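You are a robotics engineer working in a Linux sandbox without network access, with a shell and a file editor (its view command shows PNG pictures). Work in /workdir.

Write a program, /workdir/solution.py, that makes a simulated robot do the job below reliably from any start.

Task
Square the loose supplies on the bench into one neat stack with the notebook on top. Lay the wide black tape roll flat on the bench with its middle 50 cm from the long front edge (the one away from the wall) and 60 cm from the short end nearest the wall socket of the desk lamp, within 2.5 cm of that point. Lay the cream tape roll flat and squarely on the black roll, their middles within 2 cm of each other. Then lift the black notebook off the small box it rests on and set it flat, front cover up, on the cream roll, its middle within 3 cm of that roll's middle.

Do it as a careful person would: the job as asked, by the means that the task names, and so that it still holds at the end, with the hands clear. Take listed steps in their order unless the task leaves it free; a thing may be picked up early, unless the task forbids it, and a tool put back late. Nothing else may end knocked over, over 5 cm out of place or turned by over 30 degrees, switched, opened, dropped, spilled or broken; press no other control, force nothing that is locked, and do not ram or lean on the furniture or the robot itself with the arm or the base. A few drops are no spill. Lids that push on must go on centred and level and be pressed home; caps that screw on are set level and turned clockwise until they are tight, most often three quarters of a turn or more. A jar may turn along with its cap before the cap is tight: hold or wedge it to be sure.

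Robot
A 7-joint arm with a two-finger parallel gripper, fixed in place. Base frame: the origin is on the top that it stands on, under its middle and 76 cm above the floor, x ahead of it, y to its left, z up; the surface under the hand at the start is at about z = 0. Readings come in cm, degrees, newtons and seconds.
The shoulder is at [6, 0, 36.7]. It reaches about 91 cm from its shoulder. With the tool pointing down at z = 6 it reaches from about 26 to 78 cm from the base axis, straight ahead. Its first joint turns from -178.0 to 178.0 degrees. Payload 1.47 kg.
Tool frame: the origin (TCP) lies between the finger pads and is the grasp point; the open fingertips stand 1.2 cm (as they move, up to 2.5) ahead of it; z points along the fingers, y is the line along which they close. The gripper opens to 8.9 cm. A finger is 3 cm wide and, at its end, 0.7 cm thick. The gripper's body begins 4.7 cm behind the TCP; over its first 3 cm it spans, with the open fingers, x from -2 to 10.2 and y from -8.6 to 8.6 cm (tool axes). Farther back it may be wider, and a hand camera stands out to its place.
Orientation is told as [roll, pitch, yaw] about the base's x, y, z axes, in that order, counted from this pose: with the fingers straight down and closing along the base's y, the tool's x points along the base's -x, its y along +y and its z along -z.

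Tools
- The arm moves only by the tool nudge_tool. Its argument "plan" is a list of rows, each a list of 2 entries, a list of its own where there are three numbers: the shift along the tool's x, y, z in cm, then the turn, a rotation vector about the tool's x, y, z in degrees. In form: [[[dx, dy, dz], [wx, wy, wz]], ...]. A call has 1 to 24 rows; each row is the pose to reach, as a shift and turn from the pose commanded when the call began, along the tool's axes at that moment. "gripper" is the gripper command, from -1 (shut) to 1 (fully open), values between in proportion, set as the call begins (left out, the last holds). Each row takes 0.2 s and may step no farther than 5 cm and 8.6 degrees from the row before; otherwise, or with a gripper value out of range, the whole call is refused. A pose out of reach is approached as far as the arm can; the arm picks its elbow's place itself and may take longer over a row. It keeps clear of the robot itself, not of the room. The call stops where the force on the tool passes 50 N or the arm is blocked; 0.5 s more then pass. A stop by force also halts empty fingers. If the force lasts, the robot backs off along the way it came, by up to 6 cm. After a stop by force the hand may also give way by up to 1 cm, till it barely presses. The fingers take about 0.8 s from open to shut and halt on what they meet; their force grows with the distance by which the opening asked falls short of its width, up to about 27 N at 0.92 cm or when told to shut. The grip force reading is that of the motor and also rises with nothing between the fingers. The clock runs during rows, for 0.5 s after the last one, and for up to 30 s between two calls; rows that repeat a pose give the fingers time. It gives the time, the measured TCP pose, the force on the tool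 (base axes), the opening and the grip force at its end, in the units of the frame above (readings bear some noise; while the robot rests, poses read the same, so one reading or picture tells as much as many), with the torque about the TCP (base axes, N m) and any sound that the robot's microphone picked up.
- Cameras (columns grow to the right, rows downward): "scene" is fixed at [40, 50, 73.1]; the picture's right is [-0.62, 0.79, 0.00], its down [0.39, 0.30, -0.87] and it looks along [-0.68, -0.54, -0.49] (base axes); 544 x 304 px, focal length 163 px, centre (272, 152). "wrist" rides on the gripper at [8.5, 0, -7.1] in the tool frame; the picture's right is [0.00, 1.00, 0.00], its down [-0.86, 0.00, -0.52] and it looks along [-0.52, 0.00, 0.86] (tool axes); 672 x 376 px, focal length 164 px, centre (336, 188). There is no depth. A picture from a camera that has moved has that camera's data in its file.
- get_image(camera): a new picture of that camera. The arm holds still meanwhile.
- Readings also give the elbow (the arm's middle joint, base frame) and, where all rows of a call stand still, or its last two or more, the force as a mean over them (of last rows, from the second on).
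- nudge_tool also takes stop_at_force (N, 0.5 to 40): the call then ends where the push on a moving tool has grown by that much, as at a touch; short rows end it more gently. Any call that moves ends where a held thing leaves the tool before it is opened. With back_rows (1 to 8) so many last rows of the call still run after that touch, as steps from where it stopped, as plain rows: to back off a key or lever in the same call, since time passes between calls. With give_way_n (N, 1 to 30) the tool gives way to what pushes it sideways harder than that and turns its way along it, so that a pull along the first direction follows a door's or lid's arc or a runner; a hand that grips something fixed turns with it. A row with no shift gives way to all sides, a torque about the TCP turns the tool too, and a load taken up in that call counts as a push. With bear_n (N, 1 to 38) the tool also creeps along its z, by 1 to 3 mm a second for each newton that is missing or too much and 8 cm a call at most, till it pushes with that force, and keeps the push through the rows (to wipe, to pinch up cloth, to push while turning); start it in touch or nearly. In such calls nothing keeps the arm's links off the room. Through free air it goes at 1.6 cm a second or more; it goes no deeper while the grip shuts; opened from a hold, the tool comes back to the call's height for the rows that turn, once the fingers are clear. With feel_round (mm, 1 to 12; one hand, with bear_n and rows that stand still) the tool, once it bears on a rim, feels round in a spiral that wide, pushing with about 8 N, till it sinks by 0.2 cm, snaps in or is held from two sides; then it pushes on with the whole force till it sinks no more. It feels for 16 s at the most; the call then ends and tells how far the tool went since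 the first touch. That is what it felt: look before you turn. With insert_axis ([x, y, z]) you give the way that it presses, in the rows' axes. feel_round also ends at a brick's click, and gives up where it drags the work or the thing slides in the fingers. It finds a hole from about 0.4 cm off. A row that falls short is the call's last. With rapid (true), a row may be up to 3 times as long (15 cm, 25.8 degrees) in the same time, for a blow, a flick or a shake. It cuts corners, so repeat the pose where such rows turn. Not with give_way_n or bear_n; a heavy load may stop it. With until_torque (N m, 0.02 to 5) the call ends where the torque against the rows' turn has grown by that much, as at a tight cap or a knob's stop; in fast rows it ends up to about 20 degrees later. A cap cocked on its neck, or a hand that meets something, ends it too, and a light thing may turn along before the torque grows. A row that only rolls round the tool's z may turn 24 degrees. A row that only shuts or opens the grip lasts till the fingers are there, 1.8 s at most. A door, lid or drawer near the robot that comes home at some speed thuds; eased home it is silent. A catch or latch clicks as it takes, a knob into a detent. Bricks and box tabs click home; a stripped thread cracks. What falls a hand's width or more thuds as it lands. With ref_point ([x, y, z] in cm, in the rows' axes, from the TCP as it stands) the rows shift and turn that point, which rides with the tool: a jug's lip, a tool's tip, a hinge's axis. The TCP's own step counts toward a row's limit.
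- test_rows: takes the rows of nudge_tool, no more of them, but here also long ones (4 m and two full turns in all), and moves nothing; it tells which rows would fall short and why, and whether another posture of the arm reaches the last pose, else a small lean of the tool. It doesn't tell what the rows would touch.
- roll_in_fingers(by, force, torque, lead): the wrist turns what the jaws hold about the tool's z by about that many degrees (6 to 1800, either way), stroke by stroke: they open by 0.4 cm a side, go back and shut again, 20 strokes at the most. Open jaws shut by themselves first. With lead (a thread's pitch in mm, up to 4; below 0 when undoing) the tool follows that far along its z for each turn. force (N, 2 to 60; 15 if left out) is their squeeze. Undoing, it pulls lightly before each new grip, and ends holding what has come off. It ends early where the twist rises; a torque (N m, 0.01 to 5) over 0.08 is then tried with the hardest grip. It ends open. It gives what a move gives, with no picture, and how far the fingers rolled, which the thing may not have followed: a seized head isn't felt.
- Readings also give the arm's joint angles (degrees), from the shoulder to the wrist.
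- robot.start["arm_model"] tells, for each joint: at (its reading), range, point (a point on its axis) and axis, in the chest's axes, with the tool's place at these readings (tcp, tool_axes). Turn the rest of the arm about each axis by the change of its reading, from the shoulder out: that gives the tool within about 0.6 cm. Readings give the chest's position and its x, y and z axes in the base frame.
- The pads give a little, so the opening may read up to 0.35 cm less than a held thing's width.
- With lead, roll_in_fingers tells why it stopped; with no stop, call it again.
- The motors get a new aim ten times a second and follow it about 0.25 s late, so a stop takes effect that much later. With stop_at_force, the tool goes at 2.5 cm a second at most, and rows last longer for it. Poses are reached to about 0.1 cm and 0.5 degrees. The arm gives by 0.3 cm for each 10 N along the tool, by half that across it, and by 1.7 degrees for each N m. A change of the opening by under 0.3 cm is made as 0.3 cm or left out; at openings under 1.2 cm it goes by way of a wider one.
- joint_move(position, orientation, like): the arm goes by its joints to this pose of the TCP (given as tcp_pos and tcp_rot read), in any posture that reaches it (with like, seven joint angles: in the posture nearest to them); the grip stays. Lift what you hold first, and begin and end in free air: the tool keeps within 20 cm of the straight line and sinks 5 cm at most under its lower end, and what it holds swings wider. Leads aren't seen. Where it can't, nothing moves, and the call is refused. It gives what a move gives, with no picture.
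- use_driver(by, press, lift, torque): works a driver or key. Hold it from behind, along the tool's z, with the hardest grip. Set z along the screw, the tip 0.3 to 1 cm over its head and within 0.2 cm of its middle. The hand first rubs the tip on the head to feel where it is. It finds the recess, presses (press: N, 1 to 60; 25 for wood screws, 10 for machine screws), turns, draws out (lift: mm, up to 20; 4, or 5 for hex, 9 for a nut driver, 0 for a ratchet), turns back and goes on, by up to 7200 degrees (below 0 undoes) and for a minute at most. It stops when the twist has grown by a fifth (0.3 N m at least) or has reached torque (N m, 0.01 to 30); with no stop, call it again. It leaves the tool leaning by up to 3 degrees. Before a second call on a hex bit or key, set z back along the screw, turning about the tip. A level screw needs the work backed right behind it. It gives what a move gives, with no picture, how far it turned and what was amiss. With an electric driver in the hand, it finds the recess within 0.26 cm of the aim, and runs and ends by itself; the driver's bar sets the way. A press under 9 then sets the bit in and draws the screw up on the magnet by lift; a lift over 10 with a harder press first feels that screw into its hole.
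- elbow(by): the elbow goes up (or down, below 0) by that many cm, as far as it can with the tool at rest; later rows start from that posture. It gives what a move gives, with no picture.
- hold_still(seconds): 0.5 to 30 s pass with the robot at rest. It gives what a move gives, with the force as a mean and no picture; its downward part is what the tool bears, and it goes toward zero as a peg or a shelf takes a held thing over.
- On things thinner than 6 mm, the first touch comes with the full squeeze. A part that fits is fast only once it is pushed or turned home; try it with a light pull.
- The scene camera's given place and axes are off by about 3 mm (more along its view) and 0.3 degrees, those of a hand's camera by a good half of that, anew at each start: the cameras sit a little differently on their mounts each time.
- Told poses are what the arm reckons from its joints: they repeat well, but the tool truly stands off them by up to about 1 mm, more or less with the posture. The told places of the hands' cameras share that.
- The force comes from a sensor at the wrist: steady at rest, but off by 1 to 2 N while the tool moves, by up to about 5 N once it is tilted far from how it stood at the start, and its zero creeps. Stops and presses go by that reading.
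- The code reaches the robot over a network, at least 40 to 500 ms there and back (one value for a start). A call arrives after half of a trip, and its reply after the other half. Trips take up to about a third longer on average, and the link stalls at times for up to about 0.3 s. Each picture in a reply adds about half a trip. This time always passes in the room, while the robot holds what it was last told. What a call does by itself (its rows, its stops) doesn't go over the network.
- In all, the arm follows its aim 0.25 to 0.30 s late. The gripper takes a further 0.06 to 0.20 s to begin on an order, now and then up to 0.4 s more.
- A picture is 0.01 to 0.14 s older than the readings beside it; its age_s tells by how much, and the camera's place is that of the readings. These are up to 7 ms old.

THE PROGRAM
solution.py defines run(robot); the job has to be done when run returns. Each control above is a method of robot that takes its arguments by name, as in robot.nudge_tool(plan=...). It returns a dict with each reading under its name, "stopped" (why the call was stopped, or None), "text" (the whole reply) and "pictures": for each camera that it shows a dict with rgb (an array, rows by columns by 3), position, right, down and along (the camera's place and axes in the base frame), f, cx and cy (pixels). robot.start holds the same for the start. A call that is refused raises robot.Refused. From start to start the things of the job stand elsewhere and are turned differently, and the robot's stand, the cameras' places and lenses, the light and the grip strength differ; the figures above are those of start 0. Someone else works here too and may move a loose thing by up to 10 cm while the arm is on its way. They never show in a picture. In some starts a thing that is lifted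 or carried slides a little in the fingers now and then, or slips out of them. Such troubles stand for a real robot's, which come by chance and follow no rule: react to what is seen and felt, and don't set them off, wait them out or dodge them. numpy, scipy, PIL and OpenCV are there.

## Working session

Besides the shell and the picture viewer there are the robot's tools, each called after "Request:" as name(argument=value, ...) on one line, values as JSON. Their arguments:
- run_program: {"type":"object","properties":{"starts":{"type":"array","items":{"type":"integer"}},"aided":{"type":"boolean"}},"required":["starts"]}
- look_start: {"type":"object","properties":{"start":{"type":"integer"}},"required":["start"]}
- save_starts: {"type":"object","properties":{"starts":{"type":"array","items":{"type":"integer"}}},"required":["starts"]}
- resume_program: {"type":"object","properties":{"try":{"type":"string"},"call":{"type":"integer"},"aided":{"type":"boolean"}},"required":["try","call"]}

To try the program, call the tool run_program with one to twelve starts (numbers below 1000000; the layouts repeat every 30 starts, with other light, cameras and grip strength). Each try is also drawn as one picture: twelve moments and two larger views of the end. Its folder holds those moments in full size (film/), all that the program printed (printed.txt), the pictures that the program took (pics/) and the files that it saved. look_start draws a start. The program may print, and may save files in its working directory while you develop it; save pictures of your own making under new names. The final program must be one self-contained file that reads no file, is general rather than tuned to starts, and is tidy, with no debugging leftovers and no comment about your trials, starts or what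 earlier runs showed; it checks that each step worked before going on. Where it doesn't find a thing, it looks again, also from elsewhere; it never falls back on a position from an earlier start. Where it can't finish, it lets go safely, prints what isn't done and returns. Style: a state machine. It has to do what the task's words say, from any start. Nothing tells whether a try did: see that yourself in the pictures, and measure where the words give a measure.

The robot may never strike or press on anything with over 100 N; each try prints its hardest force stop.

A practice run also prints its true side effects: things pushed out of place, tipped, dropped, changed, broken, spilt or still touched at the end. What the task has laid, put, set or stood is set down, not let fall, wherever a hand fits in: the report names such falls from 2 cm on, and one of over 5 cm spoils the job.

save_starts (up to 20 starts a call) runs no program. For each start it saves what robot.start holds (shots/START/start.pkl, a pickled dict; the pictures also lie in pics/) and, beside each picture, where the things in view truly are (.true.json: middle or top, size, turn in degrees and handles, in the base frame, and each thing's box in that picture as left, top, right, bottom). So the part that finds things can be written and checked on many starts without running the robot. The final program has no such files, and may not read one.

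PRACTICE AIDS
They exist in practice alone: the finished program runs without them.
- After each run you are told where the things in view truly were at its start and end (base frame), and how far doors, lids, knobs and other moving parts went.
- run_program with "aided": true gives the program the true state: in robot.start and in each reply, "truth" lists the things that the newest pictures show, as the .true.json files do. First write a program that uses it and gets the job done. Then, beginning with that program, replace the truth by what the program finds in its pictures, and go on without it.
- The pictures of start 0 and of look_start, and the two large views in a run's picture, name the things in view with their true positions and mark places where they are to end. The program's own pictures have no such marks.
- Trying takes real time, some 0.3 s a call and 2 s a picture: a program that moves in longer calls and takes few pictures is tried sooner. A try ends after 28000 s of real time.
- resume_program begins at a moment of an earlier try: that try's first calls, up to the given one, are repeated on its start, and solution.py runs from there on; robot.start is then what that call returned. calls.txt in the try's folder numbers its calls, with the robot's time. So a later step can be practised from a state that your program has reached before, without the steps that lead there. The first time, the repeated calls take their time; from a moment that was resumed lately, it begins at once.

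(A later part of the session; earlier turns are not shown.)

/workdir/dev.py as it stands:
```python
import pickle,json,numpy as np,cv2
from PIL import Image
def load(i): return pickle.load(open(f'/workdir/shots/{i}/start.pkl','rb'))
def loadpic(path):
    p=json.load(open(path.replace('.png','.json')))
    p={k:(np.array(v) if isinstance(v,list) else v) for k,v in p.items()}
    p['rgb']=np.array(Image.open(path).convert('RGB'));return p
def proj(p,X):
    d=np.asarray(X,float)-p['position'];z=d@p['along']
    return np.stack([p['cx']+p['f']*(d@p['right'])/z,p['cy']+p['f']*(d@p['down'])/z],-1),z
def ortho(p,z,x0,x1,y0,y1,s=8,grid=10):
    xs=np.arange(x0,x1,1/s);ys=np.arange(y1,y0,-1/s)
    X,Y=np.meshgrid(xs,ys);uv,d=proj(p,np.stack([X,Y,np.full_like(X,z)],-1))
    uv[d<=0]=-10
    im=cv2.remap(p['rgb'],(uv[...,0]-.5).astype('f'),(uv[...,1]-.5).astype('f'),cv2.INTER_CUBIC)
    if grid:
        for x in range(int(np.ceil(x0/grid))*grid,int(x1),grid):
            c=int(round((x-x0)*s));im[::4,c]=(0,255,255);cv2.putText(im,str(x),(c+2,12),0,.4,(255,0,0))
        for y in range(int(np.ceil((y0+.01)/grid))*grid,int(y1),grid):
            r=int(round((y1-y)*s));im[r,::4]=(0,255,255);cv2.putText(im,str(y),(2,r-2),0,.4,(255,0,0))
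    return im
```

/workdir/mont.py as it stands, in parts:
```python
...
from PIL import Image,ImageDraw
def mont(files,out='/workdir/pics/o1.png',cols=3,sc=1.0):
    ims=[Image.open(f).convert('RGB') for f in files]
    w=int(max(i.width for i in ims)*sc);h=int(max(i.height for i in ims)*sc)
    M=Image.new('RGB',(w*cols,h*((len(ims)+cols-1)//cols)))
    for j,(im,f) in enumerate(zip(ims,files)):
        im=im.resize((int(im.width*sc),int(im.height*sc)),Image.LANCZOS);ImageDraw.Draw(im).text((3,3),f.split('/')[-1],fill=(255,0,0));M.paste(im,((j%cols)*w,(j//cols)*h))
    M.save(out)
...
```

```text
pic final [('duct tape', [44.9, -34.9, 2.4], 93.0, 0), ('masking tape', [44.9, -34.9, 6.1], -89.0, 0), ('notebook', [45.2, -35.0, 8.0], -34.0, 0), ('lid', [15.0, -30.0, 5.9], 0.0, 0)]

start 7: the program ran to its end; ended at 73 s after 56 calls; force stops 0; side effects: none; picture: runs/007_start7/film.png
truly, at the start (base frame, cm): duct tape middle [61.1, -23.9, 2.4], turned -29.0 degrees; lab bench top [-5.0, -27.5, 0.0], turned -90.0 degrees; masking tape middle [65.0, -40.0, 1.3], turned -90.0 degrees; notebook middle [15.0, -30.0, 7.4], turned -90.0 degrees
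truly, at the end (base frame, cm): lab bench top [-5.0, -27.5, 0.0], turned -90.0 degrees; notebook middle [45.1, -35.1, 8.0], turned -34.0 degrees; lid middle [15.0, -30.0, 5.9], turned 0.0 degrees; spares box middle [15.0, -30.0, 3.0], turned 0.0 degrees
truly, parts that move: desk lamp switch slides from 0 (shut) to 2 (open) mm: -0 at the start, -0 to -0 on the way, -0 at the end
1, -1.5, 0.3] [0.01, -0.03, -0.24] 2.99 0.0 [-13, 64, -2, 97, -39, 104, -103] 
pic level pre [('duct tape', [44.8, -35.0, 2.4], -28.0, 0), ('masking tape', [44.9, -35.1, 6.1], -89.0, 0), ('notebook', [15.0, -30.0, 7.4], -90.0, 0), ('lid', [15.0, -30.0, 5.9], 0.0, 0)]
go 54.1 [25.92, -25.09, 7.41] [-89.9, 0.0, -65.7] [0.1, -1.5, 0.6] [0.03, -0.07, -0.24] 2.99 0.1 [-15, 61, -4, 105, -41, 98, -102] 
grip 55.9 [25.92, -25.09, 7.41] [-90.0, 0.0, -65.7] [0.0, -1.6, 0.9] [0.01, -0.02, -0.22] 1.27 23.8 [-15, 61, -4, 105, -41, 98, -102] 
pic pinched [('duct tape', [44.8, -35.0, 2.4], -28.0, 0), ('masking tape', [44.9, -35.1, 6.1], -89.0, 0), ('notebook', [15.0, -30.0, 7.4], -90.0, 0), ('lid', [15.0, -30.0, 5.9], 0.0, 0)]
go 57.2 [25.92, -25.12, 10.42] [-89.6, -0.1, -66.2] [0.5, -1.7, -2.6] [0.19, -0.4, -0.29] 1.27 24.3 [-15, 56, -4, 108, -41, 100, -102] 
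pic nb lifted [('duct tape', [44.8, -35.0, 2.4], -28.0, 0), ('masking tape', [44.9, -35.1, 6.1], -89.0, 0), ('notebook', [15.0, -30.0, 10.2], -90.0, 1), ('lid', [15.0, -30.0, 5.9], 0.0, 0)]
go 61.6 [47.17, -23.05, 10.41] [-90.1, 0.2, -10.0] [-1.2, 0.0, -2.2] [0.47, -0.07, 0.17] 1.33 24.2 [4, 56, -2, 109, -77, 92, -105] 
pic nb carried [('duct tape', [44.8, -35.0, 2.4], -28.0, 0), ('masking tape', [44.9, -35.1, 6.1], -89.0, 0), ('notebook', [45.1, -34.9, 10.3], -34.0, 1)]
go 63.7 [47.13, -23.34, 7.94] [-90.6, 0.1, -9.9] [-0.5, -0.7, -0.5] [0.26, -0.13, 0.11] 1.27 23.9 [4, 61, -2, 106, -77, 92, -104] stopped in row 1: the force on the tool changed by as much a
grip 65.5 [47.08, -23.2, 7.94] [-90.1, 0.3, -9.9] [-1.0, -0.1, 0.9] [0.12, 0.0, 0.14] 2.96 0.0 [4, 60, -2, 106, -77, 91, -104] 
go 66.5 [48.05, -17.36, 7.92] [-90.2, 0.3, -9.9] [-1.1, -0.5, 0.8] [0.11, 0.0, 0.13] 2.96 0.0 [8, 62, 1, 103, -72, 96, -105] 
go 67.9 [48.06, -17.4, 19.9] [-90.0, 0.3, -9.8] [-0.1, -0.5, 1.4] [0.17, 0.0, 0.0] 2.96 0.0 [9, 41, 1, 115, -72, 98, -112] 
pic nb placed [('duct tape', [44.8, -35.0, 2.4], -28.0, 0), ('masking tape', [44.9, -35.1, 6.1], -89.0, 0), ('notebook', [45.1, -35.1, 8.0], -34.0, 0)]
jm 70.5 [44.99, -35.05, 28.05] [0.0, 15.0, -90.1] [0.3, -0.5, -0.1] [0.09, 0.05, 0.01] 2.96 0.0 [-45, 21, -2, 96, 11, 74, -141] 
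grip 72.5 [44.97, -35.04, 28.01] [0.0, 15.0, -90.2] [0.3, -0.3, -0.1] [0.05, 0.04, 0.01] 8.89 0.1 [-45, 21, -2, 96, 11, 74, -141] 
pic final [('duct tape', [44.8, -35.0, 2.4], -28.0, 0), ('masking tape', [44.9, -35.1, 6.1], -89.0, 0), ('notebook', [45.1, -35.1, 8.0], -34.0, 0), ('lid', [15.0, -30.0, 5.9], 0.0, 0)]

start 8: the program ran to its end; ended at 73 s after 56 calls; force stops 0; side effects: none; picture: runs/007_start8/film.png
truly, at the start (base frame, cm): duct tape middle [59.5, -14.3, 2.4], turned -25.0 degrees; masking tape middle [62.6, -44.9, 1.3], turned 89.0 degrees; notebook middle [15.0, -30.0, 7.4], turned -90.0 degrees; spares box middle [15.0, -30.0, 3.0], turned 0.0 degrees; cap middle [-2.0, -59.0, 12.9], turned 180.0 degrees; ballast pot middle [-3.0, -45.0, 4.3], turned 180.0 degrees; lab bottle middle [-2.0, -59.0, 6.8], turned 180.0 degrees; bench scale middle [-9.0, -24.0, 0.9], turned 180.0 degrees
truly, at the end (base frame, cm): duct tape middle [44.9, -35.1, 2.4], turned -26.0 degrees; lab bench top [-5.0, -27.5, 0.0], turned -90.0 degrees; notebook middle [45.0, -35.1, 8.0], turned -34.0 degrees; lid middle [15.0, -30.0, 5.9], turned 0.0 degrees; spares box middle [15.0, -30.0, 3.0], turned 0.0 degrees
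truly, parts that move: desk lamp switch slides from 0 (shut) to 2 (open) mm: -0 at the start, -0 to -0 on the way, -0 at the end
-66.2] [0.7, 0.8, 0.6] [0.04, -0.08, 0.06] 2.96 0.1 [-12, 64, -3, 97, -38, 103, -104] 
pic level pre [('duct tape', [44.9, -35.1, 2.4], -26.0, 0), ('masking tape', [44.8, -35.1, 6.1], 89.0, 0), ('notebook', [15.0, -30.0, 7.4], -90.0, 0), ('lid', [15.0, -30.0, 5.9], 0.0, 0)]
go 54.1 [25.97, -25.05, 7.41] [-90.0, -0.2, -66.2] [1.1, 0.8, 0.8] [0.05, -0.1, 0.04] 2.96 0.1 [-14, 61, -4, 105, -40, 98, -102] 
grip 56.0 [25.96, -25.04, 7.42] [-89.8, 0.0, -66.0] [1.2, 1.2, 1.4] [0.1, -0.06, 0.02] 1.33 26.1 [-14, 61, -4, 105, -40, 98, -102] 
pic pinched [('duct tape', [44.9, -35.1, 2.4], -26.0, 0), ('masking tape', [44.8, -35.1, 6.1], 89.0, 0), ('notebook', [15.0, -30.0, 7.4], -90.0, 0), ('lid', [15.0, -30.0, 5.9], 0.0, 0)]
go 57.4 [26.04, -25.09, 10.47] [-89.6, 0.0, -66.0] [1.0, 0.5, -2.4] [0.18, -0.4, 0.01] 1.29 25.8 [-14, 56, -4, 108, -41, 99, -103] 
pic nb lifted [('duct tape', [44.9, -35.1, 2.4], -26.0, 0), ('masking tape', [44.8, -35.1, 6.1], 89.0, 0), ('notebook', [15.1, -30.1, 10.3], -90.0, 1), ('lid', [15.0, -30.0, 5.9], 0.0, 0)]
go 61.7 [47.06, -23.1, 10.28] [-90.3, 0.5, -9.7] [0.3, 1.7, -2.6] [0.48, -0.06, -0.01] 1.33 26.2 [3, 56, -1, 109, -78, 92, -105] 
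pic nb carried [('duct tape', [44.9, -35.1, 2.4], -26.0, 0), ('masking tape', [44.8, -35.1, 6.1], 89.0, 0), ('notebook', [45.1, -35.0, 10.2], -34.0, 1)]
go 63.8 [47.12, -23.22, 7.92] [-90.6, 0.0, -10.3] [0.7, 0.7, -0.6] [0.36, -0.06, -0.03] 1.29 25.7 [3, 61, -2, 106, -77, 92, -104] stopped in row 1: the force on the tool changed by as much a
grip 65.6 [47.09, -23.16, 7.93] [-89.9, 0.0, -10.3] [0.7, 0.9, 0.9] [0.13, -0.02, -0.08] 2.96 0.0 [3, 60, -1, 106, -77, 92, -104] 
go 66.6 [48.08, -17.34, 7.94] [-89.9, 0.0, -10.3] [0.6, 0.8, 0.9] [0.13, -0.03, -0.06] 2.96 0.0 [8, 61, 2, 102, -72, 96, -105] 
go 68.0 [48.06, -17.3, 19.89] [-89.7, 0.1, -10.3] [0.1, 1.1, 0.6] [0.08, -0.01, 0.01] 2.96 0.1 [8, 41, 2, 115, -72, 99, -112] 
pic nb placed [('duct tape', [44.9, -35.1, 2.4], -26.0, 0), ('masking tape', [44.8, -35.1, 6.1], 89.0, 0), ('notebook', [45.0, -35.1, 8.0], -34.0, 0)]
jm 70.6 [44.93, -35.02, 28.01] [-0.1, 15.0, -90.1] [-0.2, 0.1, 0.2] [-0.02, -0.01, 0.0] 2.96 0.0 [-45, 21, -1, 96, 11, 74, -140] 
grip 72.6 [44.99, -35.0, 27.98] [-0.1, 15.0, -90.1] [-0.2, 0.3, 0.3] [-0.04, -0.01, 0.0] 8.89 0.1 [-45, 21, -1, 96, 11, 74, -140] 
pic final [('duct tape', [44.9, -35.1, 2.4], -26.0, 0), ('masking tape', [44.8, -35.1, 6.1], 89.0, 0), ('notebook', [45.0, -35.1, 8.0], -34.0, 0), ('lid', [15.0, -30.0, 5.9], 0.0, 0)]

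start 9: the program ran to its end; ended at 83 s after 56 calls; force stops 0; side effects: none; picture: runs/007_start9/film.png
truly, at the start (base frame, cm): duct tape middle [57.6, -17.5, 2.4], turned 176.0 degrees; lab bench top [-10.0, -27.5, 0.0], turned -90.0 degrees; masking tape middle [60.0, -40.0, 1.3], turned -90.0 degrees; notebook middle [10.0, -30.0, 7.4], turned -90.0 degrees; cube bin middle [83.0, -26.0, 6.3], turned 180.0 degrees
truly, at the end (base frame, cm): duct tape middle [39.9, -34.9, 2.4], turned 178.0 degrees; lab bench top [-10.0, -27.5, 0.0], turned -90.0 degrees; notebook middle [40.6, -35.7, 8.0], turned -32.0 degrees; lid middle [10.0, -30.0, 5.9], turned 0.0 degrees; spares box middle [10.0, -30.0, 3.0], turned 0.0 degrees
truly, parts that move: desk lamp switch slides from 0 (shut) to 2 (open) mm: -0 at the start, -0 to -0 on the way, -0 at the end; bench scale tare button slides from 0 (shut) to 2 (open) mm: -0 at the start, -0 to -0 on the way, -0 at the end
] [-0.2, 0.8, 1.0] [-0.02, -0.05, 0.2] 2.96 0.0 [-18, 60, 1, 108, -42, 99, -97] 
pic level pre [('duct tape', [39.9, -34.9, 2.4], 178.0, 0), ('masking tape', [39.9, -35.1, 6.1], -87.0, 0), ('notebook', [10.0, -30.0, 7.4], -90.0, 0), ('lid', [10.0, -30.0, 5.9], 0.0, 0)]
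go 62.5 [20.94, -25.05, 7.44] [-90.2, 0.1, -66.0] [-0.2, 0.9, 1.0] [-0.02, -0.06, 0.23] 2.96 0.0 [-20, 58, -1, 114, -45, 95, -96] 
grip 64.5 [20.93, -25.04, 7.42] [-90.2, 0.1, -66.0] [-0.2, 1.0, 0.9] [-0.04, -0.05, 0.24] 1.28 28.2 [-20, 58, -1, 114, -45, 95, -96] 
pic pinched [('duct tape', [39.9, -34.9, 2.4], 178.0, 0), ('masking tape', [39.9, -35.1, 6.1], -87.0, 0), ('notebook', [10.0, -30.0, 7.4], -90.0, 0), ('lid', [10.0, -30.0, 5.9], 0.0, 0)]
go 66.2 [20.9, -25.05, 10.48] [-89.4, 0.3, -66.0] [-0.7, 1.1, -2.6] [0.14, -0.36, 0.26] 1.28 27.5 [-20, 52, 0, 119, -45, 96, -97] 
pic nb lifted [('duct tape', [39.9, -34.9, 2.4], 178.0, 0), ('masking tape', [39.9, -35.1, 6.1], -87.0, 0), ('notebook', [10.1, -30.1, 10.3], -90.0, 1), ('lid', [10.0, -30.0, 5.9], 0.0, 0)]
go 70.7 [42.17, -23.26, 10.37] [-90.5, 0.6, -10.1] [-0.5, 0.3, -2.0] [0.53, 0.09, 0.16] 1.32 27.9 [-2, 53, 3, 118, -80, 95, -99] 
pic nb carried [('duct tape', [39.9, -34.9, 2.4], 178.0, 0), ('masking tape', [39.9, -35.1, 6.1], -87.0, 0), ('notebook', [40.7, -35.7, 10.2], -32.0, 1)]
go 73.1 [42.13, -23.27, 7.96] [-90.5, -0.2, -10.2] [-0.5, 0.1, -0.7] [0.36, 0.14, 0.13] 1.28 27.7 [-1, 57, 3, 115, -80, 94, -97] stopped in row 1: the force on the tool changed by as much a
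grip 75.0 [42.09, -23.17, 7.98] [-89.8, -0.4, -10.2] [-0.4, 0.3, 1.1] [0.12, 0.13, 0.15] 2.96 0.1 [-1, 57, 3, 116, -80, 94, -97] 
go 76.2 [43.08, -17.3, 7.89] [-89.9, -0.4, -9.8] [-0.1, 0.0, 1.3] [0.15, 0.13, 0.11] 2.96 0.2 [4, 58, 7, 113, -74, 98, -97] 
go 77.8 [43.05, -17.26, 19.94] [-89.8, -0.3, -9.8] [-0.4, 0.1, 1.0] [0.1, 0.15, 0.15] 2.96 0.0 [3, 36, 8, 125, -73, 100, -106] 
pic nb placed [('duct tape', [39.9, -34.9, 2.4], 178.0, 0), ('masking tape', [39.9, -35.1, 6.1], -87.0, 0), ('notebook', [40.6, -35.7, 8.0], -32.0, 0)]
jm 80.7 [39.98, -35.01, 28.01] [-0.1, 15.1, -90.1] [0.1, 0.2, -0.1] [-0.03, -0.01, 0.0] 2.96 0.1 [-46, 15, -5, 105, 11, 73, -145] 
grip 82.8 [39.98, -34.99, 27.99] [-0.1, 15.1, -90.1] [0.2, 0.3, -0.1] [-0.04, 0.01, 0.0] 8.84 0.0 [-46, 15, -5, 105, 11, 72, -145] 
pic final [('duct tape', [39.9, -34.9, 2.4], 178.0, 0), ('masking tape', [39.9, -35.1, 6.1], -87.0, 0), ('notebook', [40.6, -35.7, 8.0], -32.0, 0), ('lid', [10.0, -30.0, 5.9], 0.0, 0)]

start 10: the program ran to its end; ended at 78 s after 56 calls; force stops 0; side effects: none; picture: runs/007_start10/film.png
truly, at the start (base frame, cm): duct tape middle [58.2, -23.0, 2.4], turned 126.0 degrees; masking tape middle [65.0, -40.0, 1.3], turned -90.0 degrees; notebook middle [15.0, -30.0, 7.4], turned -90.0 degrees
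truly, at the end (base frame, cm): duct tape middle [44.8, -35.1, 2.4], turned 131.0 degrees; lab bench top [-5.0, -27.5, 0.0], turned -90.0 degrees; notebook middle [45.2, -35.4, 8.0], turned -34.0 degrees; lid middle [15.0, -30.0, 5.9], turned 0.0 degrees; spares box middle [15.0, -30.0, 3.0], turned 0.0 degrees
truly, parts that move: desk lamp switch slides from 0 (shut) to 2 (open) mm: -0 at the start, -0 to -0 on the way, -0 at the end
 [-0.12, 0.22, 0.17] 2.99 0.0 [-12, 64, -3, 97, -38, 103, -104] 
pic level pre [('duct tape', [44.8, -35.1, 2.4], 131.0, 0), ('masking tape', [44.9, -35.1, 6.1], -89.0, 0), ('notebook', [15.0, -30.0, 7.4], -90.0, 0), ('lid', [15.0, -30.0, 5.9], 0.0, 0)]
go 58.0 [25.93, -25.08, 7.44] [-89.8, 0.1, -66.1] [-1.4, 0.6, -2.1] [-0.13, 0.28, 0.18] 2.99 0.0 [-14, 61, -4, 105, -40, 98, -102] 
grip 59.9 [25.88, -25.09, 7.44] [-89.8, 0.1, -65.6] [-1.8, 0.9, -1.8] [-0.13, 0.24, 0.21] 1.33 23.6 [-14, 61, -4, 105, -41, 98, -102] 
pic pinched [('duct tape', [44.8, -35.1, 2.4], 131.0, 0), ('masking tape', [44.9, -35.1, 6.1], -89.0, 0), ('notebook', [15.0, -30.0, 7.4], -90.0, 0), ('lid', [15.0, -30.0, 5.9], 0.0, 0)]
go 61.4 [25.91, -25.15, 10.45] [-89.8, -0.1, -66.1] [-1.2, 0.3, -5.0] [0.01, -0.05, 0.13] 1.28 24.0 [-14, 56, -5, 108, -41, 99, -103] 
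pic nb lifted [('duct tape', [44.8, -35.1, 2.4], 131.0, 0), ('masking tape', [44.9, -35.1, 6.1], -89.0, 0), ('notebook', [15.0, -29.9, 10.3], -91.0, 1), ('lid', [15.0, -30.0, 5.9], 0.0, 0)]
go 65.8 [47.16, -23.14, 10.42] [-90.2, 0.3, -10.0] [0.0, -0.6, -4.6] [0.16, -0.02, -0.02] 1.33 23.8 [4, 56, -2, 109, -78, 92, -105] 
pic nb carried [('duct tape', [44.8, -35.1, 2.4], 131.0, 0), ('masking tape', [44.9, -35.1, 6.1], -89.0, 0), ('notebook', [45.3, -35.2, 10.2], -34.0, 1)]
go 68.1 [47.11, -23.18, 7.99] [-90.6, -0.2, -10.1] [0.1, -0.3, -4.2] [0.03, 0.03, -0.01] 1.28 24.2 [4, 60, -2, 106, -77, 92, -104] stopped in row 1: the force on the tool changed by as much a
grip 70.0 [47.03, -23.26, 7.94] [-90.2, -0.1, -10.0] [-0.2, -0.4, -1.7] [-0.25, 0.04, 0.01] 2.96 0.0 [4, 60, -2, 106, -77, 92, -104] 
go 71.0 [48.07, -17.4, 8.05] [-90.2, -0.1, -10.0] [-0.3, -0.5, -1.7] [-0.25, 0.05, 0.02] 2.96 0.1 [8, 61, 1, 103, -72, 96, -105] 
go 72.3 [48.03, -17.32, 19.98] [-90.0, 0.0, -9.9] [0.1, -0.4, -1.6] [-0.24, 0.04, -0.06] 2.96 0.1 [9, 41, 1, 115, -72, 98, -112] 
pic nb placed [('duct tape', [44.8, -35.1, 2.4], 131.0, 0), ('masking tape', [44.9, -35.1, 6.1], -89.0, 0), ('notebook', [45.2, -35.4, 8.0], -34.0, 0)]
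jm 75.3 [44.96, -34.99, 28.05] [-0.1, 14.8, -90.1] [0.0, -0.9, 0.1] [0.11, 0.0, 0.0] 2.96 0.0 [-45, 21, -2, 96, 11, 74, -140] 
grip 77.3 [44.97, -35.02, 27.98] [-0.1, 14.8, -90.1] [0.0, -0.8, 0.2] [0.1, -0.01, 0.0] 8.87 0.1 [-45, 21, -2, 96, 11, 74, -140] 
pic final [('duct tape', [44.8, -35.1, 2.4], 131.0, 0), ('masking tape', [44.9, -35.1, 6.1], -89.0, 0), ('notebook', [45.2, -35.4, 8.0], -34.0, 0), ('lid', [15.0, -30.0, 5.9], 0.0, 0)]

start 11: the program ran to its end; ended at 81 s after 56 calls; force stops 0; side effects: none; picture: runs/007_start11/film.png
truly, at the start (base frame, cm): duct tape middle [66.5, -8.5, 2.4], turned -148.0 degrees; lab bench top [0.0, -27.5, 0.0], turned -90.0 degrees; masking tape middle [70.0, -40.0, 1.3], turned -90.0 degrees; notebook middle [20.0, -30.0, 7.4], turned -90.0 degrees; spares box middle [20.0, -30.0, 3.0], turned 0.0 degrees
truly, at the end (base frame, cm): duct tape middle [49.9, -35.0, 2.4], turned -148.0 degrees; lab bench top [0.0, -27.5, 0.0], turned -90.0 degrees; notebook middle [50.2, -35.1, 8.0], turned -33.0 degrees; lid middle [20.0, -30.0, 5.9], turned 0.0 degrees; spares box middle [20.0, -30.0, 3.0], turned 0.0 degrees
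truly, parts that move: desk lamp switch slides from 0 (shut) to 2 (open) mm: -0 at the start, -0 to -0 on the way, -0 at the end
5, -0.6] [-0.04, 0.09, -0.01] 3.04 0.0 [-6, 70, -8, 84, -35, 107, -111] 
pic level pre [('duct tape', [49.9, -35.0, 2.4], -148.0, 0), ('masking tape', [49.9, -35.0, 6.1], -90.0, 0), ('notebook', [20.0, -30.0, 7.4], -90.0, 0), ('lid', [20.0, -30.0, 5.9], 0.0, 0)]
go 61.2 [30.89, -25.08, 7.39] [-90.0, 0.1, -65.8] [0.5, 0.7, -0.6] [-0.04, 0.09, 0.02] 3.04 0.0 [-8, 66, -9, 94, -36, 102, -109] 
grip 63.3 [30.9, -25.08, 7.41] [-90.0, 0.1, -66.3] [0.4, 0.7, 1.9] [-0.05, 0.07, 0.0] 1.32 28.2 [-8, 66, -9, 93, -36, 102, -109] 
pic pinched [('duct tape', [49.9, -35.0, 2.4], -148.0, 0), ('masking tape', [49.9, -35.0, 6.1], -90.0, 0), ('notebook', [20.0, -30.0, 7.4], -90.0, 0), ('lid', [20.0, -30.0, 5.9], 0.0, 0)]
go 64.9 [30.95, -25.08, 10.35] [-89.7, 0.0, -65.8] [0.8, 0.8, -3.3] [0.14, -0.28, 0.02] 1.28 27.6 [-8, 61, -9, 98, -37, 103, -109] 
pic nb lifted [('duct tape', [49.9, -35.0, 2.4], -148.0, 0), ('masking tape', [49.9, -35.0, 6.1], -90.0, 0), ('notebook', [20.1, -30.1, 10.3], -90.0, 1), ('lid', [20.0, -30.0, 5.9], 0.0, 0)]
go 69.0 [52.05, -23.18, 10.39] [-90.2, 0.6, -10.1] [0.6, 0.5, -4.2] [0.18, -0.05, -0.12] 1.28 27.9 [9, 61, -9, 98, -73, 89, -113] 
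pic nb carried [('duct tape', [49.9, -35.0, 2.4], -148.0, 0), ('masking tape', [49.9, -35.0, 6.1], -90.0, 0), ('notebook', [50.1, -35.0, 10.3], -34.0, 1)]
go 71.3 [52.13, -23.26, 7.92] [-90.6, -0.1, -9.8] [0.8, 0.4, -2.7] [0.11, 0.03, -0.07] 1.28 28.3 [9, 66, -9, 95, -73, 89, -111] stopped in row 1: the force on the tool changed by as much a
grip 73.2 [52.06, -23.15, 7.92] [-90.3, -0.4, -9.8] [0.4, 0.7, -0.8] [-0.15, 0.01, -0.09] 2.96 0.1 [9, 65, -8, 96, -73, 88, -110] 
go 74.3 [53.14, -17.28, 7.89] [-90.3, -0.4, -9.8] [1.0, 0.4, -0.5] [-0.12, 0.0, -0.17] 2.96 0.0 [14, 67, -6, 91, -69, 94, -112] 
go 75.6 [53.11, -17.33, 19.92] [-90.2, -0.4, -9.8] [0.8, 0.6, -0.9] [-0.14, 0.01, -0.14] 2.96 0.1 [15, 47, -7, 104, -70, 95, -118] 
pic nb placed [('duct tape', [49.9, -35.0, 2.4], -148.0, 0), ('masking tape', [49.9, -35.0, 6.1], -90.0, 0), ('notebook', [50.2, -35.1, 8.0], -33.0, 0)]
jm 78.3 [50.03, -34.95, 27.99] [-0.2, 15.1, -90.1] [0.2, 0.5, -0.4] [-0.06, 0.03, 0.01] 2.96 0.1 [-43, 28, 0, 85, 11, 77, -136] 
grip 80.4 [49.99, -34.99, 27.98] [-0.1, 15.1, -90.1] [0.2, 0.5, -0.3] [-0.06, 0.05, 0.01] 8.88 0.2 [-43, 28, 0, 86, 11, 77, -136] 
pic final [('duct tape', [49.9, -35.0, 2.4], -148.0, 0), ('masking tape', [49.9, -35.0, 6.1], -90.0, 0), ('notebook', [50.2, -35.1, 8.0], -33.0, 0), ('lid', [20.0, -30.0, 5.9], 0.0, 0)]
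```

```bash
cd /workdir; ls runs/007_start1; cat > dist.py <<'E'
import json,sys,glob,numpy as np
for d in sys.argv[1:]:
    L=json.load(open(d+'/log.json'));prev={};out=[]
    for e in L:
        for t in e['truth']:
            n=t['name']
            if n not in('duct tape','masking tape','notebook','lid'):continue
            s=(t['centre'],t['yaw'],t['tilt'])
            if n in prev and (np.linalg.norm(np.subtract(s[0],prev[n][0]))>.35):
                out.append(f"{e['tag']}:{n[:4]}{s[0]}y{s[1]:.0f}t{s[2]}w{e['w']}".replace(' ',''))
            prev[n]=s
    print(d[-8:],' '.join(out))
E
python3 dist.py runs/007_start{1,2,3,5,6,9,10}; grep -v ^pic runs/007_start1/printed.txt | sed -n 5,12p | cut -c1-220;  grep -v ^pic runs/007_start2/printed.txt | sed -n 5,21p | cut -c1-190
```

```text
calls.txt
film
film.png
log.json
pics
printed.txt
solution.py
7_start1 pre:duct[52.3,-22.2,2.4]y-94t0w5.0 lifted:duct[53.0,-20.0,2.4]y-93t0w0.0 carried:duct[36.4,-33.0,2.4]y-94t0w0.0 placed:duct[37.8,-33.0,2.4]y-94t0w8.84 lifted:mask[54.9,-39.9,8.9]y-90t0w2.04 carried:mask[34.9,-35.1,9.0]y-90t0w2.04 placed:mask[35.0,-35.1,6.1]y-90t0w8.88 nblifted:note[5.0,-30.0,10.2]y-90t1w1.29 nbcarried:note[35.2,-35.0,10.3]y-34t1w1.29 nbplaced:note[35.2,-35.0,8.0]y-34t0w2.96
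7_start2 lifted:duct[55.1,-12.1,5.4]y172t0w2.16 carried:duct[39.8,-34.9,5.4]y171t0w2.16 placed:duct[39.9,-34.9,2.4]y171t0w8.84 lifted:mask[57.8,-34.8,1.3]y-93t0w0.0 placed:duct[38.6,-34.9,2.4]y171t0w8.87 nblifted:note[9.9,-30.0,10.4]y-91t1w1.28 nbcarried:note[40.0,-34.9,10.2]y-34t1w1.28 nbplaced:note[42.1,-29.6,11.9]y-24t34w3.01 final:note[43.6,-27.6,4.3]y-31t21w8.87
7_start3 pre:duct[55.5,-27.1,2.4]y-87t0w5.01 lifted:duct[54.4,-28.0,2.4]y-86t0w0.0 carried:duct[46.2,-34.4,2.4]y-86t0w0.0 placed:duct[45.1,-34.4,2.4]y-84t0w8.88 lifted:mask[64.9,-40.1,9.0]y-91t1w2.04 carried:mask[44.9,-34.8,8.9]y-94t1w1.99 placed:mask[45.0,-35.0,6.1]y-95t0w8.88 nblifted:note[15.0,-29.9,10.3]y-90t1w1.29 nbcarried:note[45.0,-35.6,10.1]y-34t1w1.32 nbplaced:note[45.0,-35.6,8.0]y-34t0w2.97
7_start5 pre:duct[65.6,-12.0,2.4]y-7t0w4.99 lifted:duct[65.4,-11.9,5.3]y-4t0w2.2 carried:duct[44.8,-34.8,5.2]y-4t0w2.2 placed:duct[44.9,-34.9,2.4]y-4t0w8.89 lifted:mask[64.9,-40.0,9.1]y-90t0w2.05 carried:mask[44.9,-34.9,9.0]y-90t0w2.05 placed:mask[44.8,-35.0,6.1]y-90t0w8.89 nblifted:note[15.0,-29.9,10.3]y-90t1w1.28 nbcarried:note[45.0,-34.9,10.4]y-34t1w1.28 nbplaced:note[45.0,-34.9,8.0]y-34t0w2.97
7_start6 pre:duct[60.4,-12.6,2.4]y82t0w5.0 lifted:duct[60.1,-12.6,5.2]y93t0w2.2 carried:duct[44.8,-35.0,5.2]y93t0w2.2 placed:duct[44.9,-34.9,2.4]y93t0w8.87 lifted:mask[64.8,-39.9,9.0]y-89t0w2.03 carried:mask[44.9,-34.9,9.0]y-89t0w2.03 placed:mask[44.9,-34.9,6.1]y-89t0w8.87 nblifted:note[15.1,-30.0,10.3]y-89t0w1.27 nbcarried:note[45.0,-34.9,10.3]y-34t1w1.27 nbplaced:note[45.2,-35.0,8.0]y-34t0w2.96
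7_start9 pre:duct[62.0,-18.9,2.4]y174t0w5.0 lifted:duct[61.7,-18.8,5.1]y178t1w2.21 carried:duct[39.8,-34.8,5.3]y178t1w2.21 placed:duct[39.9,-34.9,2.4]y178t0w8.88 lifted:mask[59.8,-39.9,9.0]y-90t0w2.04 carried:mask[39.9,-35.0,8.7]y-87t1w2.04 placed:mask[39.9,-35.1,6.1]y-87t0w8.88 nblifted:note[10.1,-30.1,10.3]y-90t1w1.28 nbcarried:note[40.7,-35.7,10.2]y-32t1w1.32 nbplaced:note[40.6,-35.7,8.0]y-32t0w2.96
_start10 pre:duct[63.0,-26.6,2.4]y126t0w4.99 lifted:duct[62.7,-26.6,5.2]y130t0w2.12 carried:duct[44.8,-35.0,5.3]y130t0w2.12 placed:duct[44.8,-35.1,2.4]y131t0w8.87 lifted:mask[64.9,-40.0,9.0]y-90t0w2.03 carried:mask[44.8,-35.0,9.0]y-89t0w2.03 placed:mask[44.9,-35.1,6.1]y-89t0w8.87 nblifted:note[15.0,-29.9,10.3]y-91t1w1.28 nbcarried:note[45.3,-35.2,10.2]y-34t1w1.33 nbplaced:note[45.2,-35.4,8.0]y-34t0w2.96
go 11.5 [47.47, -22.27, 10.04] [-0.1, -0.1, -90.0] [0.1, -0.2, 0.0] [0.03, 0.0, 0.0] 5.0 0.0 [-27, 24, -2, 128, 1, 28, -119] 
go 14.0 [47.58, -22.19, 7.0] [0.1, -0.1, -90.0] [0.3, 0.1, 0.5] [-0.01, 0.03, -0.01] 5.0 0.1 [-27, 29, -1, 128, 1, 24, -119] stopped in row 2: the force on the tool changed by as much a
grip 16.1 [47.51, -22.22, 7.14] [0.3, 0.0, -89.9] [-1.0, 0.8, 4.9] [0.06, 0.06, -0.01] 0.0 21.9 [-27, 28, -1, 128, 1, 23, -119] 
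go 17.5 [47.56, -22.24, 7.14] [0.1, -0.2, -89.9] [-3.4, 1.2, 12.7] [0.13, 0.06, 0.03] 0.0 22.3 [-27, 28, -1, 128, 1, 24, -119] 
go 20.3 [30.38, -35.2, 7.15] [0.5, 0.7, -89.9] [0.3, 0.3, 0.3] [-0.03, 0.04, -0.01] 0.0 22.6 [-55, 24, 0, 137, 2, 20, -148] stopped in row 7: the held thing left the tool; the commande
go 21.9 [30.39, -35.19, 7.13] [0.4, 0.6, -90.0] [-0.4, 0.5, 1.2] [0.06, 0.02, 0.01] 0.0 22.9 [-55, 24, 0, 137, 2, 20, -147] stopped in row 1: the force on the tool changed by as much a
grip 24.0 [30.41, -35.25, 7.11] [0.5, 0.5, -90.0] [0.2, 0.1, 0.1] [-0.01, 0.03, 0.0] 4.51 0.0 [-55, 24, 0, 137, 2, 20, -147] 
go 25.4 [30.14, -34.91, 18.03] [0.2, -0.1, -90.0] [-0.4, -0.1, -0.2] [0.02, -0.06, 0.0] 4.51 0.0 [-54, 5, -1, 138, 0, 37, -146] 
go 11.4 [50.48, -12.31, 10.01] [0.0, -0.2, -89.8] [-0.3, -0.1, -0.2] [0.01, -0.05, 0.0] 5.0 0.1 [-17, 23, 2, 130, -2, 27, -104] 
go 14.5 [50.47, -12.25, 3.66] [-0.2, 0.2, -90.3] [0.0, -0.4, 0.1] [0.07, 0.0, 0.0] 5.0 0.0 [-18, 33, 2, 128, -2, 19, -103] 
grip 16.6 [50.45, -12.23, 3.68] [-0.1, 0.2, -90.3] [-0.4, -0.1, 0.3] [-0.01, -0.08, 0.01] 2.16 28.1 [-18, 33, 2, 128, -2, 19, -103] 
go 17.8 [50.45, -12.25, 6.68] [0.0, 0.0, -89.8] [0.2, -0.2, -2.4] [0.03, 0.13, -0.01] 2.16 27.3 [-18, 28, 2, 130, -3, 22, -104] 
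go 20.5 [35.15, -35.01, 6.71] [0.2, 0.1, -90.0] [-0.1, -0.1, -2.5] [0.0, 0.09, -0.01] 2.16 28.0 [-52, 27, 2, 131, -2, 22, -139] 
go 22.8 [35.21, -35.01, 3.7] [0.2, 0.0, -90.1] [0.0, 0.0, -2.2] [-0.01, 0.11, -0.01] 2.16 27.7 [-50, 32, 0, 130, 1, 18, -141] stopped in row 1: the force on the tool changed by as much a
grip 24.7 [35.21, -35.01, 3.69] [0.2, 0.0, -90.1] [-0.2, 0.1, 0.3] [-0.01, -0.03, 0.0] 4.52 0.1 [-50, 32, 0, 130, 1, 18, -141] 
go 26.1 [35.21, -34.92, 18.03] [-0.1, -0.3, -90.0] [0.0, -0.1, -0.6] [0.02, -0.01, 0.0] 4.52 0.0 [-49, 10, -1, 131, 0, 38, -140] 
go 27.7 [40.04, -35.02, 19.96] [-0.4, 0.3, -90.2] [-0.1, 0.3, -0.1] [-0.04, -0.01, 0.0] 8.84 0.1 [-47, 14, 1, 122, 0, 45, -135] 
go 29.6 [56.07, -40.06, 18.11] [0.2, -0.1, -89.7] [-0.2, -0.1, 0.1] [0.0, -0.04, 0.0] 8.84 0.1 [-40, 42, 2, 81, -2, 57, -128] 
go 31.0 [55.33, -40.03, 9.99] [0.1, 0.0, -90.2] [-0.1, -0.6, 0.0] [0.08, -0.02, 0.0] 4.97 0.1 [-41, 49, 2, 84, -2, 47, -128] 
go 32.1 [55.28, -39.98, 9.99] [0.1, 0.1, -90.2] [-0.4, 0.2, 0.1] [-0.03, -0.05, 0.0] 4.97 0.0 [-41, 48, 2, 84, -2, 47, -128] 
go 35.3 [55.35, -40.01, 4.82] [0.3, 0.0, -89.6] [0.0, -0.1, 0.2] [0.02, 0.02, 0.0] 4.97 0.0 [-41, 55, 3, 83, -3, 42, -128] stopped in row 2: the force on the tool changed by as much a
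grip 37.3 [55.35, -40.0, 4.97] [0.1, 0.2, -89.6] [-0.6, 0.5, 4.0] [-0.01, -0.09, -0.01] 0.0 21.8 [-41, 55, 3, 82, -3, 43, -128] 
go 38.3 [55.19, -39.94, 10.34] [-0.1, -0.3, -90.0] [-0.4, 0.3, 0.8] [-0.05, -0.06, 0.01] 0.0 19.6 [-41, 48, 3, 85, -3, 47, -127] stopped in row 3: the held thing left the tool; the commande
go 40.7 [35.31, -34.98, 10.61] [-0.2, -0.3, -90.1] [0.0, -0.4, -0.1] [0.07, 0.01, -0.01] 0.0 19.5 [-53, 21, 2, 132, -3, 27, -138] 
go 43.3 [35.29, -34.99, 7.26] [0.2, -0.1, -90.1] [-0.5, -0.1, 0.7] [0.0, -0.09, 0.0] 0.0 19.7 [-53, 26, 2, 131, -3, 22, -138] stopped in row 1: the force on the tool changed by as much a
```

```bash
cd /workdir; cat >> dev.py <<'E'
import glob
def runpics(d):
    L=json.load(open(d+'/log.json'));out=[]
    fs=[f for f in sorted(glob.glob(d+'/pics/*_wrist.png')) if '/000_' not in f]
    for e,f in zip(L,fs):
        p=loadpic(f);assert np.allclose(p['position'],e['pos'],atol=.05),(f,e['pos'])
        e['pic']=p;e['file']=f;e['T']={t['name']:t for t in e.get('truth',[])};out.append(e)
    return out
E
python3 - <<'E'
import sys;sys.path.insert(0,'/workdir')
from dev import *
rows=[]
def feats(p):
    a=np.log(cv2.GaussianBlur(p['rgb'].astype('f'),(0,0),.8)+6)
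    g=a[...,2]-a[...,0];l=a.mean(2);return g,l
def S(im,p,X):
    uv,_=proj(p,X);return cv2.remap(im,(uv[...,0]-.5).astype('f'),(uv[...,1]-.5).astype('f'),1)
th=np.linspace(0,2*np.pi,48,endpoint=False);rs=np.arange(3,7,.2)
np.set_printoptions(precision=2,suppress=True,linewidth=200)
print(rs)
for i in range(12):
    P=runpics(f'/workdir/runs/007_start{i}')
    ab=[e for e in P if e['tag']=='above']
    for e,n,h in ((ab[0],'duct tape',4.8),(ab[1],'masking tape',2.5)):
        p=e['pic'];g,l=feats(p);c=e['T'][n]['centre']
        X=np.stack([c[0]+rs[:,None]*np.cos(th),c[1]+rs[:,None]*np.sin(th),np.full((len(rs),48),h)],-1)
        g0=np.median(g[:250]);l0=np.median(l[:250])
        if i<4: print(i,n[:4],'g',np.median(S(g,p,X),1)-g0);print('       l',np.median(S(l,p,X),1)-l0)
    if i in (0,3,6,10):
        r=[]
        for tag in ('survey','nb'):
            p=[e for e in P if e['tag']==tag][0]['pic'];g,l=feats(p);g0=np.median(g[100:200,280:400])
            r+=[p['rgb'],np.repeat(np.clip((g-g0)*300+60,0,255).astype('u1')[...,None],3,2)]
        rows.append(np.hstack(r))
M=np.vstack(rows);Image.fromarray(cv2.resize(M,None,fx=.7,fy=.7,interpolation=cv2.INTER_AREA)).save('/workdir/pics/o1.png')
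E
```

```text
[3.  3.2 3.4 3.6 3.8 4.  4.2 4.4 4.6 4.8 5.  5.2 5.4 5.6 5.8 6.  6.2 6.4 6.6 6.8]
0 duct g [-0.03 -0.04 -0.06  0.05  0.14  0.17  0.22  0.35  0.39  0.4   0.4   0.38  0.28  0.13  0.08  0.05  0.03  0.03  0.02  0.02]
       l [-0.85 -0.85 -0.8  -0.44 -0.21 -0.31 -0.87 -0.97 -1.01 -0.99 -0.99 -0.99 -0.95 -0.64 -0.37 -0.21 -0.18 -0.17 -0.16 -0.14]
0 mask g [-0.05 -0.06 -0.06  0.02  0.09  0.14  0.19  0.2   0.21  0.21  0.21  0.21  0.2   0.15  0.05  0.02  0.01  0.02  0.02  0.02]
       l [-0.73 -0.72 -0.72 -0.59 -0.3  -0.02  0.12  0.13  0.14  0.14  0.13  0.15  0.08 -0.04 -0.17 -0.19 -0.17 -0.13 -0.12 -0.1 ]
1 duct g [ 0.   -0.   -0.02 -0.01  0.08  0.14  0.16  0.23  0.36  0.38  0.39  0.38  0.35  0.24  0.13  0.06  0.03  0.02  0.03  0.02]
       l [-0.85 -0.86 -0.86 -0.63 -0.36 -0.37 -0.58 -0.96 -1.05 -1.04 -1.05 -1.05 -0.99 -0.9  -0.66 -0.37 -0.27 -0.23 -0.22 -0.21]
1 mask g [-0.02 -0.02 -0.02 -0.01  0.06  0.13  0.19  0.21  0.21  0.21  0.21  0.21  0.2   0.18  0.12  0.06  0.04  0.03  0.02  0.02]
       l [-0.71 -0.73 -0.75 -0.66 -0.4  -0.15  0.02  0.1   0.11  0.11  0.11  0.11  0.08 -0.01 -0.13 -0.2  -0.21 -0.19 -0.17 -0.14]
2 duct g [-0.03 -0.03 -0.04  0.05  0.11  0.15  0.19  0.32  0.37  0.38  0.38  0.33  0.18  0.09  0.04  0.02 -0.   -0.   -0.01 -0.  ]
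       l [-0.81 -0.81 -0.74 -0.4  -0.32 -0.43 -0.82 -1.04 -1.09 -1.09 -1.09 -1.08 -0.87 -0.56 -0.3  -0.25 -0.23 -0.21 -0.18 -0.16]
2 mask g [-0.04 -0.05 -0.07 -0.01  0.08  0.15  0.19  0.2   0.2   0.21  0.21  0.2   0.19  0.14  0.06  0.02  0.01  0.01  0.02  0.01]
       l [-0.71 -0.73 -0.74 -0.54 -0.27 -0.01  0.1   0.12  0.13  0.13  0.14  0.14  0.04 -0.07 -0.18 -0.22 -0.18 -0.15 -0.14 -0.12]
3 duct g [-0.01 -0.02 -0.07  0.03  0.16  0.16  0.2   0.34  0.37  0.38  0.38  0.35  0.21  0.12  0.08  0.04  0.03  0.03  0.03  0.03]
       l [-0.84 -0.83 -0.82 -0.5  -0.23 -0.46 -0.96 -1.07 -1.06 -1.04 -1.03 -1.04 -0.97 -0.55 -0.31 -0.26 -0.25 -0.22 -0.2  -0.17]
3 mask g [-0.06 -0.05 -0.08 -0.04  0.08  0.16  0.2   0.21  0.21  0.21  0.21  0.21  0.19  0.11  0.04  0.01  0.01  0.01  0.02  0.02]
       l [-0.66 -0.69 -0.69 -0.52 -0.18  0.06  0.16  0.18  0.18  0.18  0.17  0.17  0.08 -0.12 -0.2  -0.2  -0.17 -0.13 -0.1  -0.09]
```

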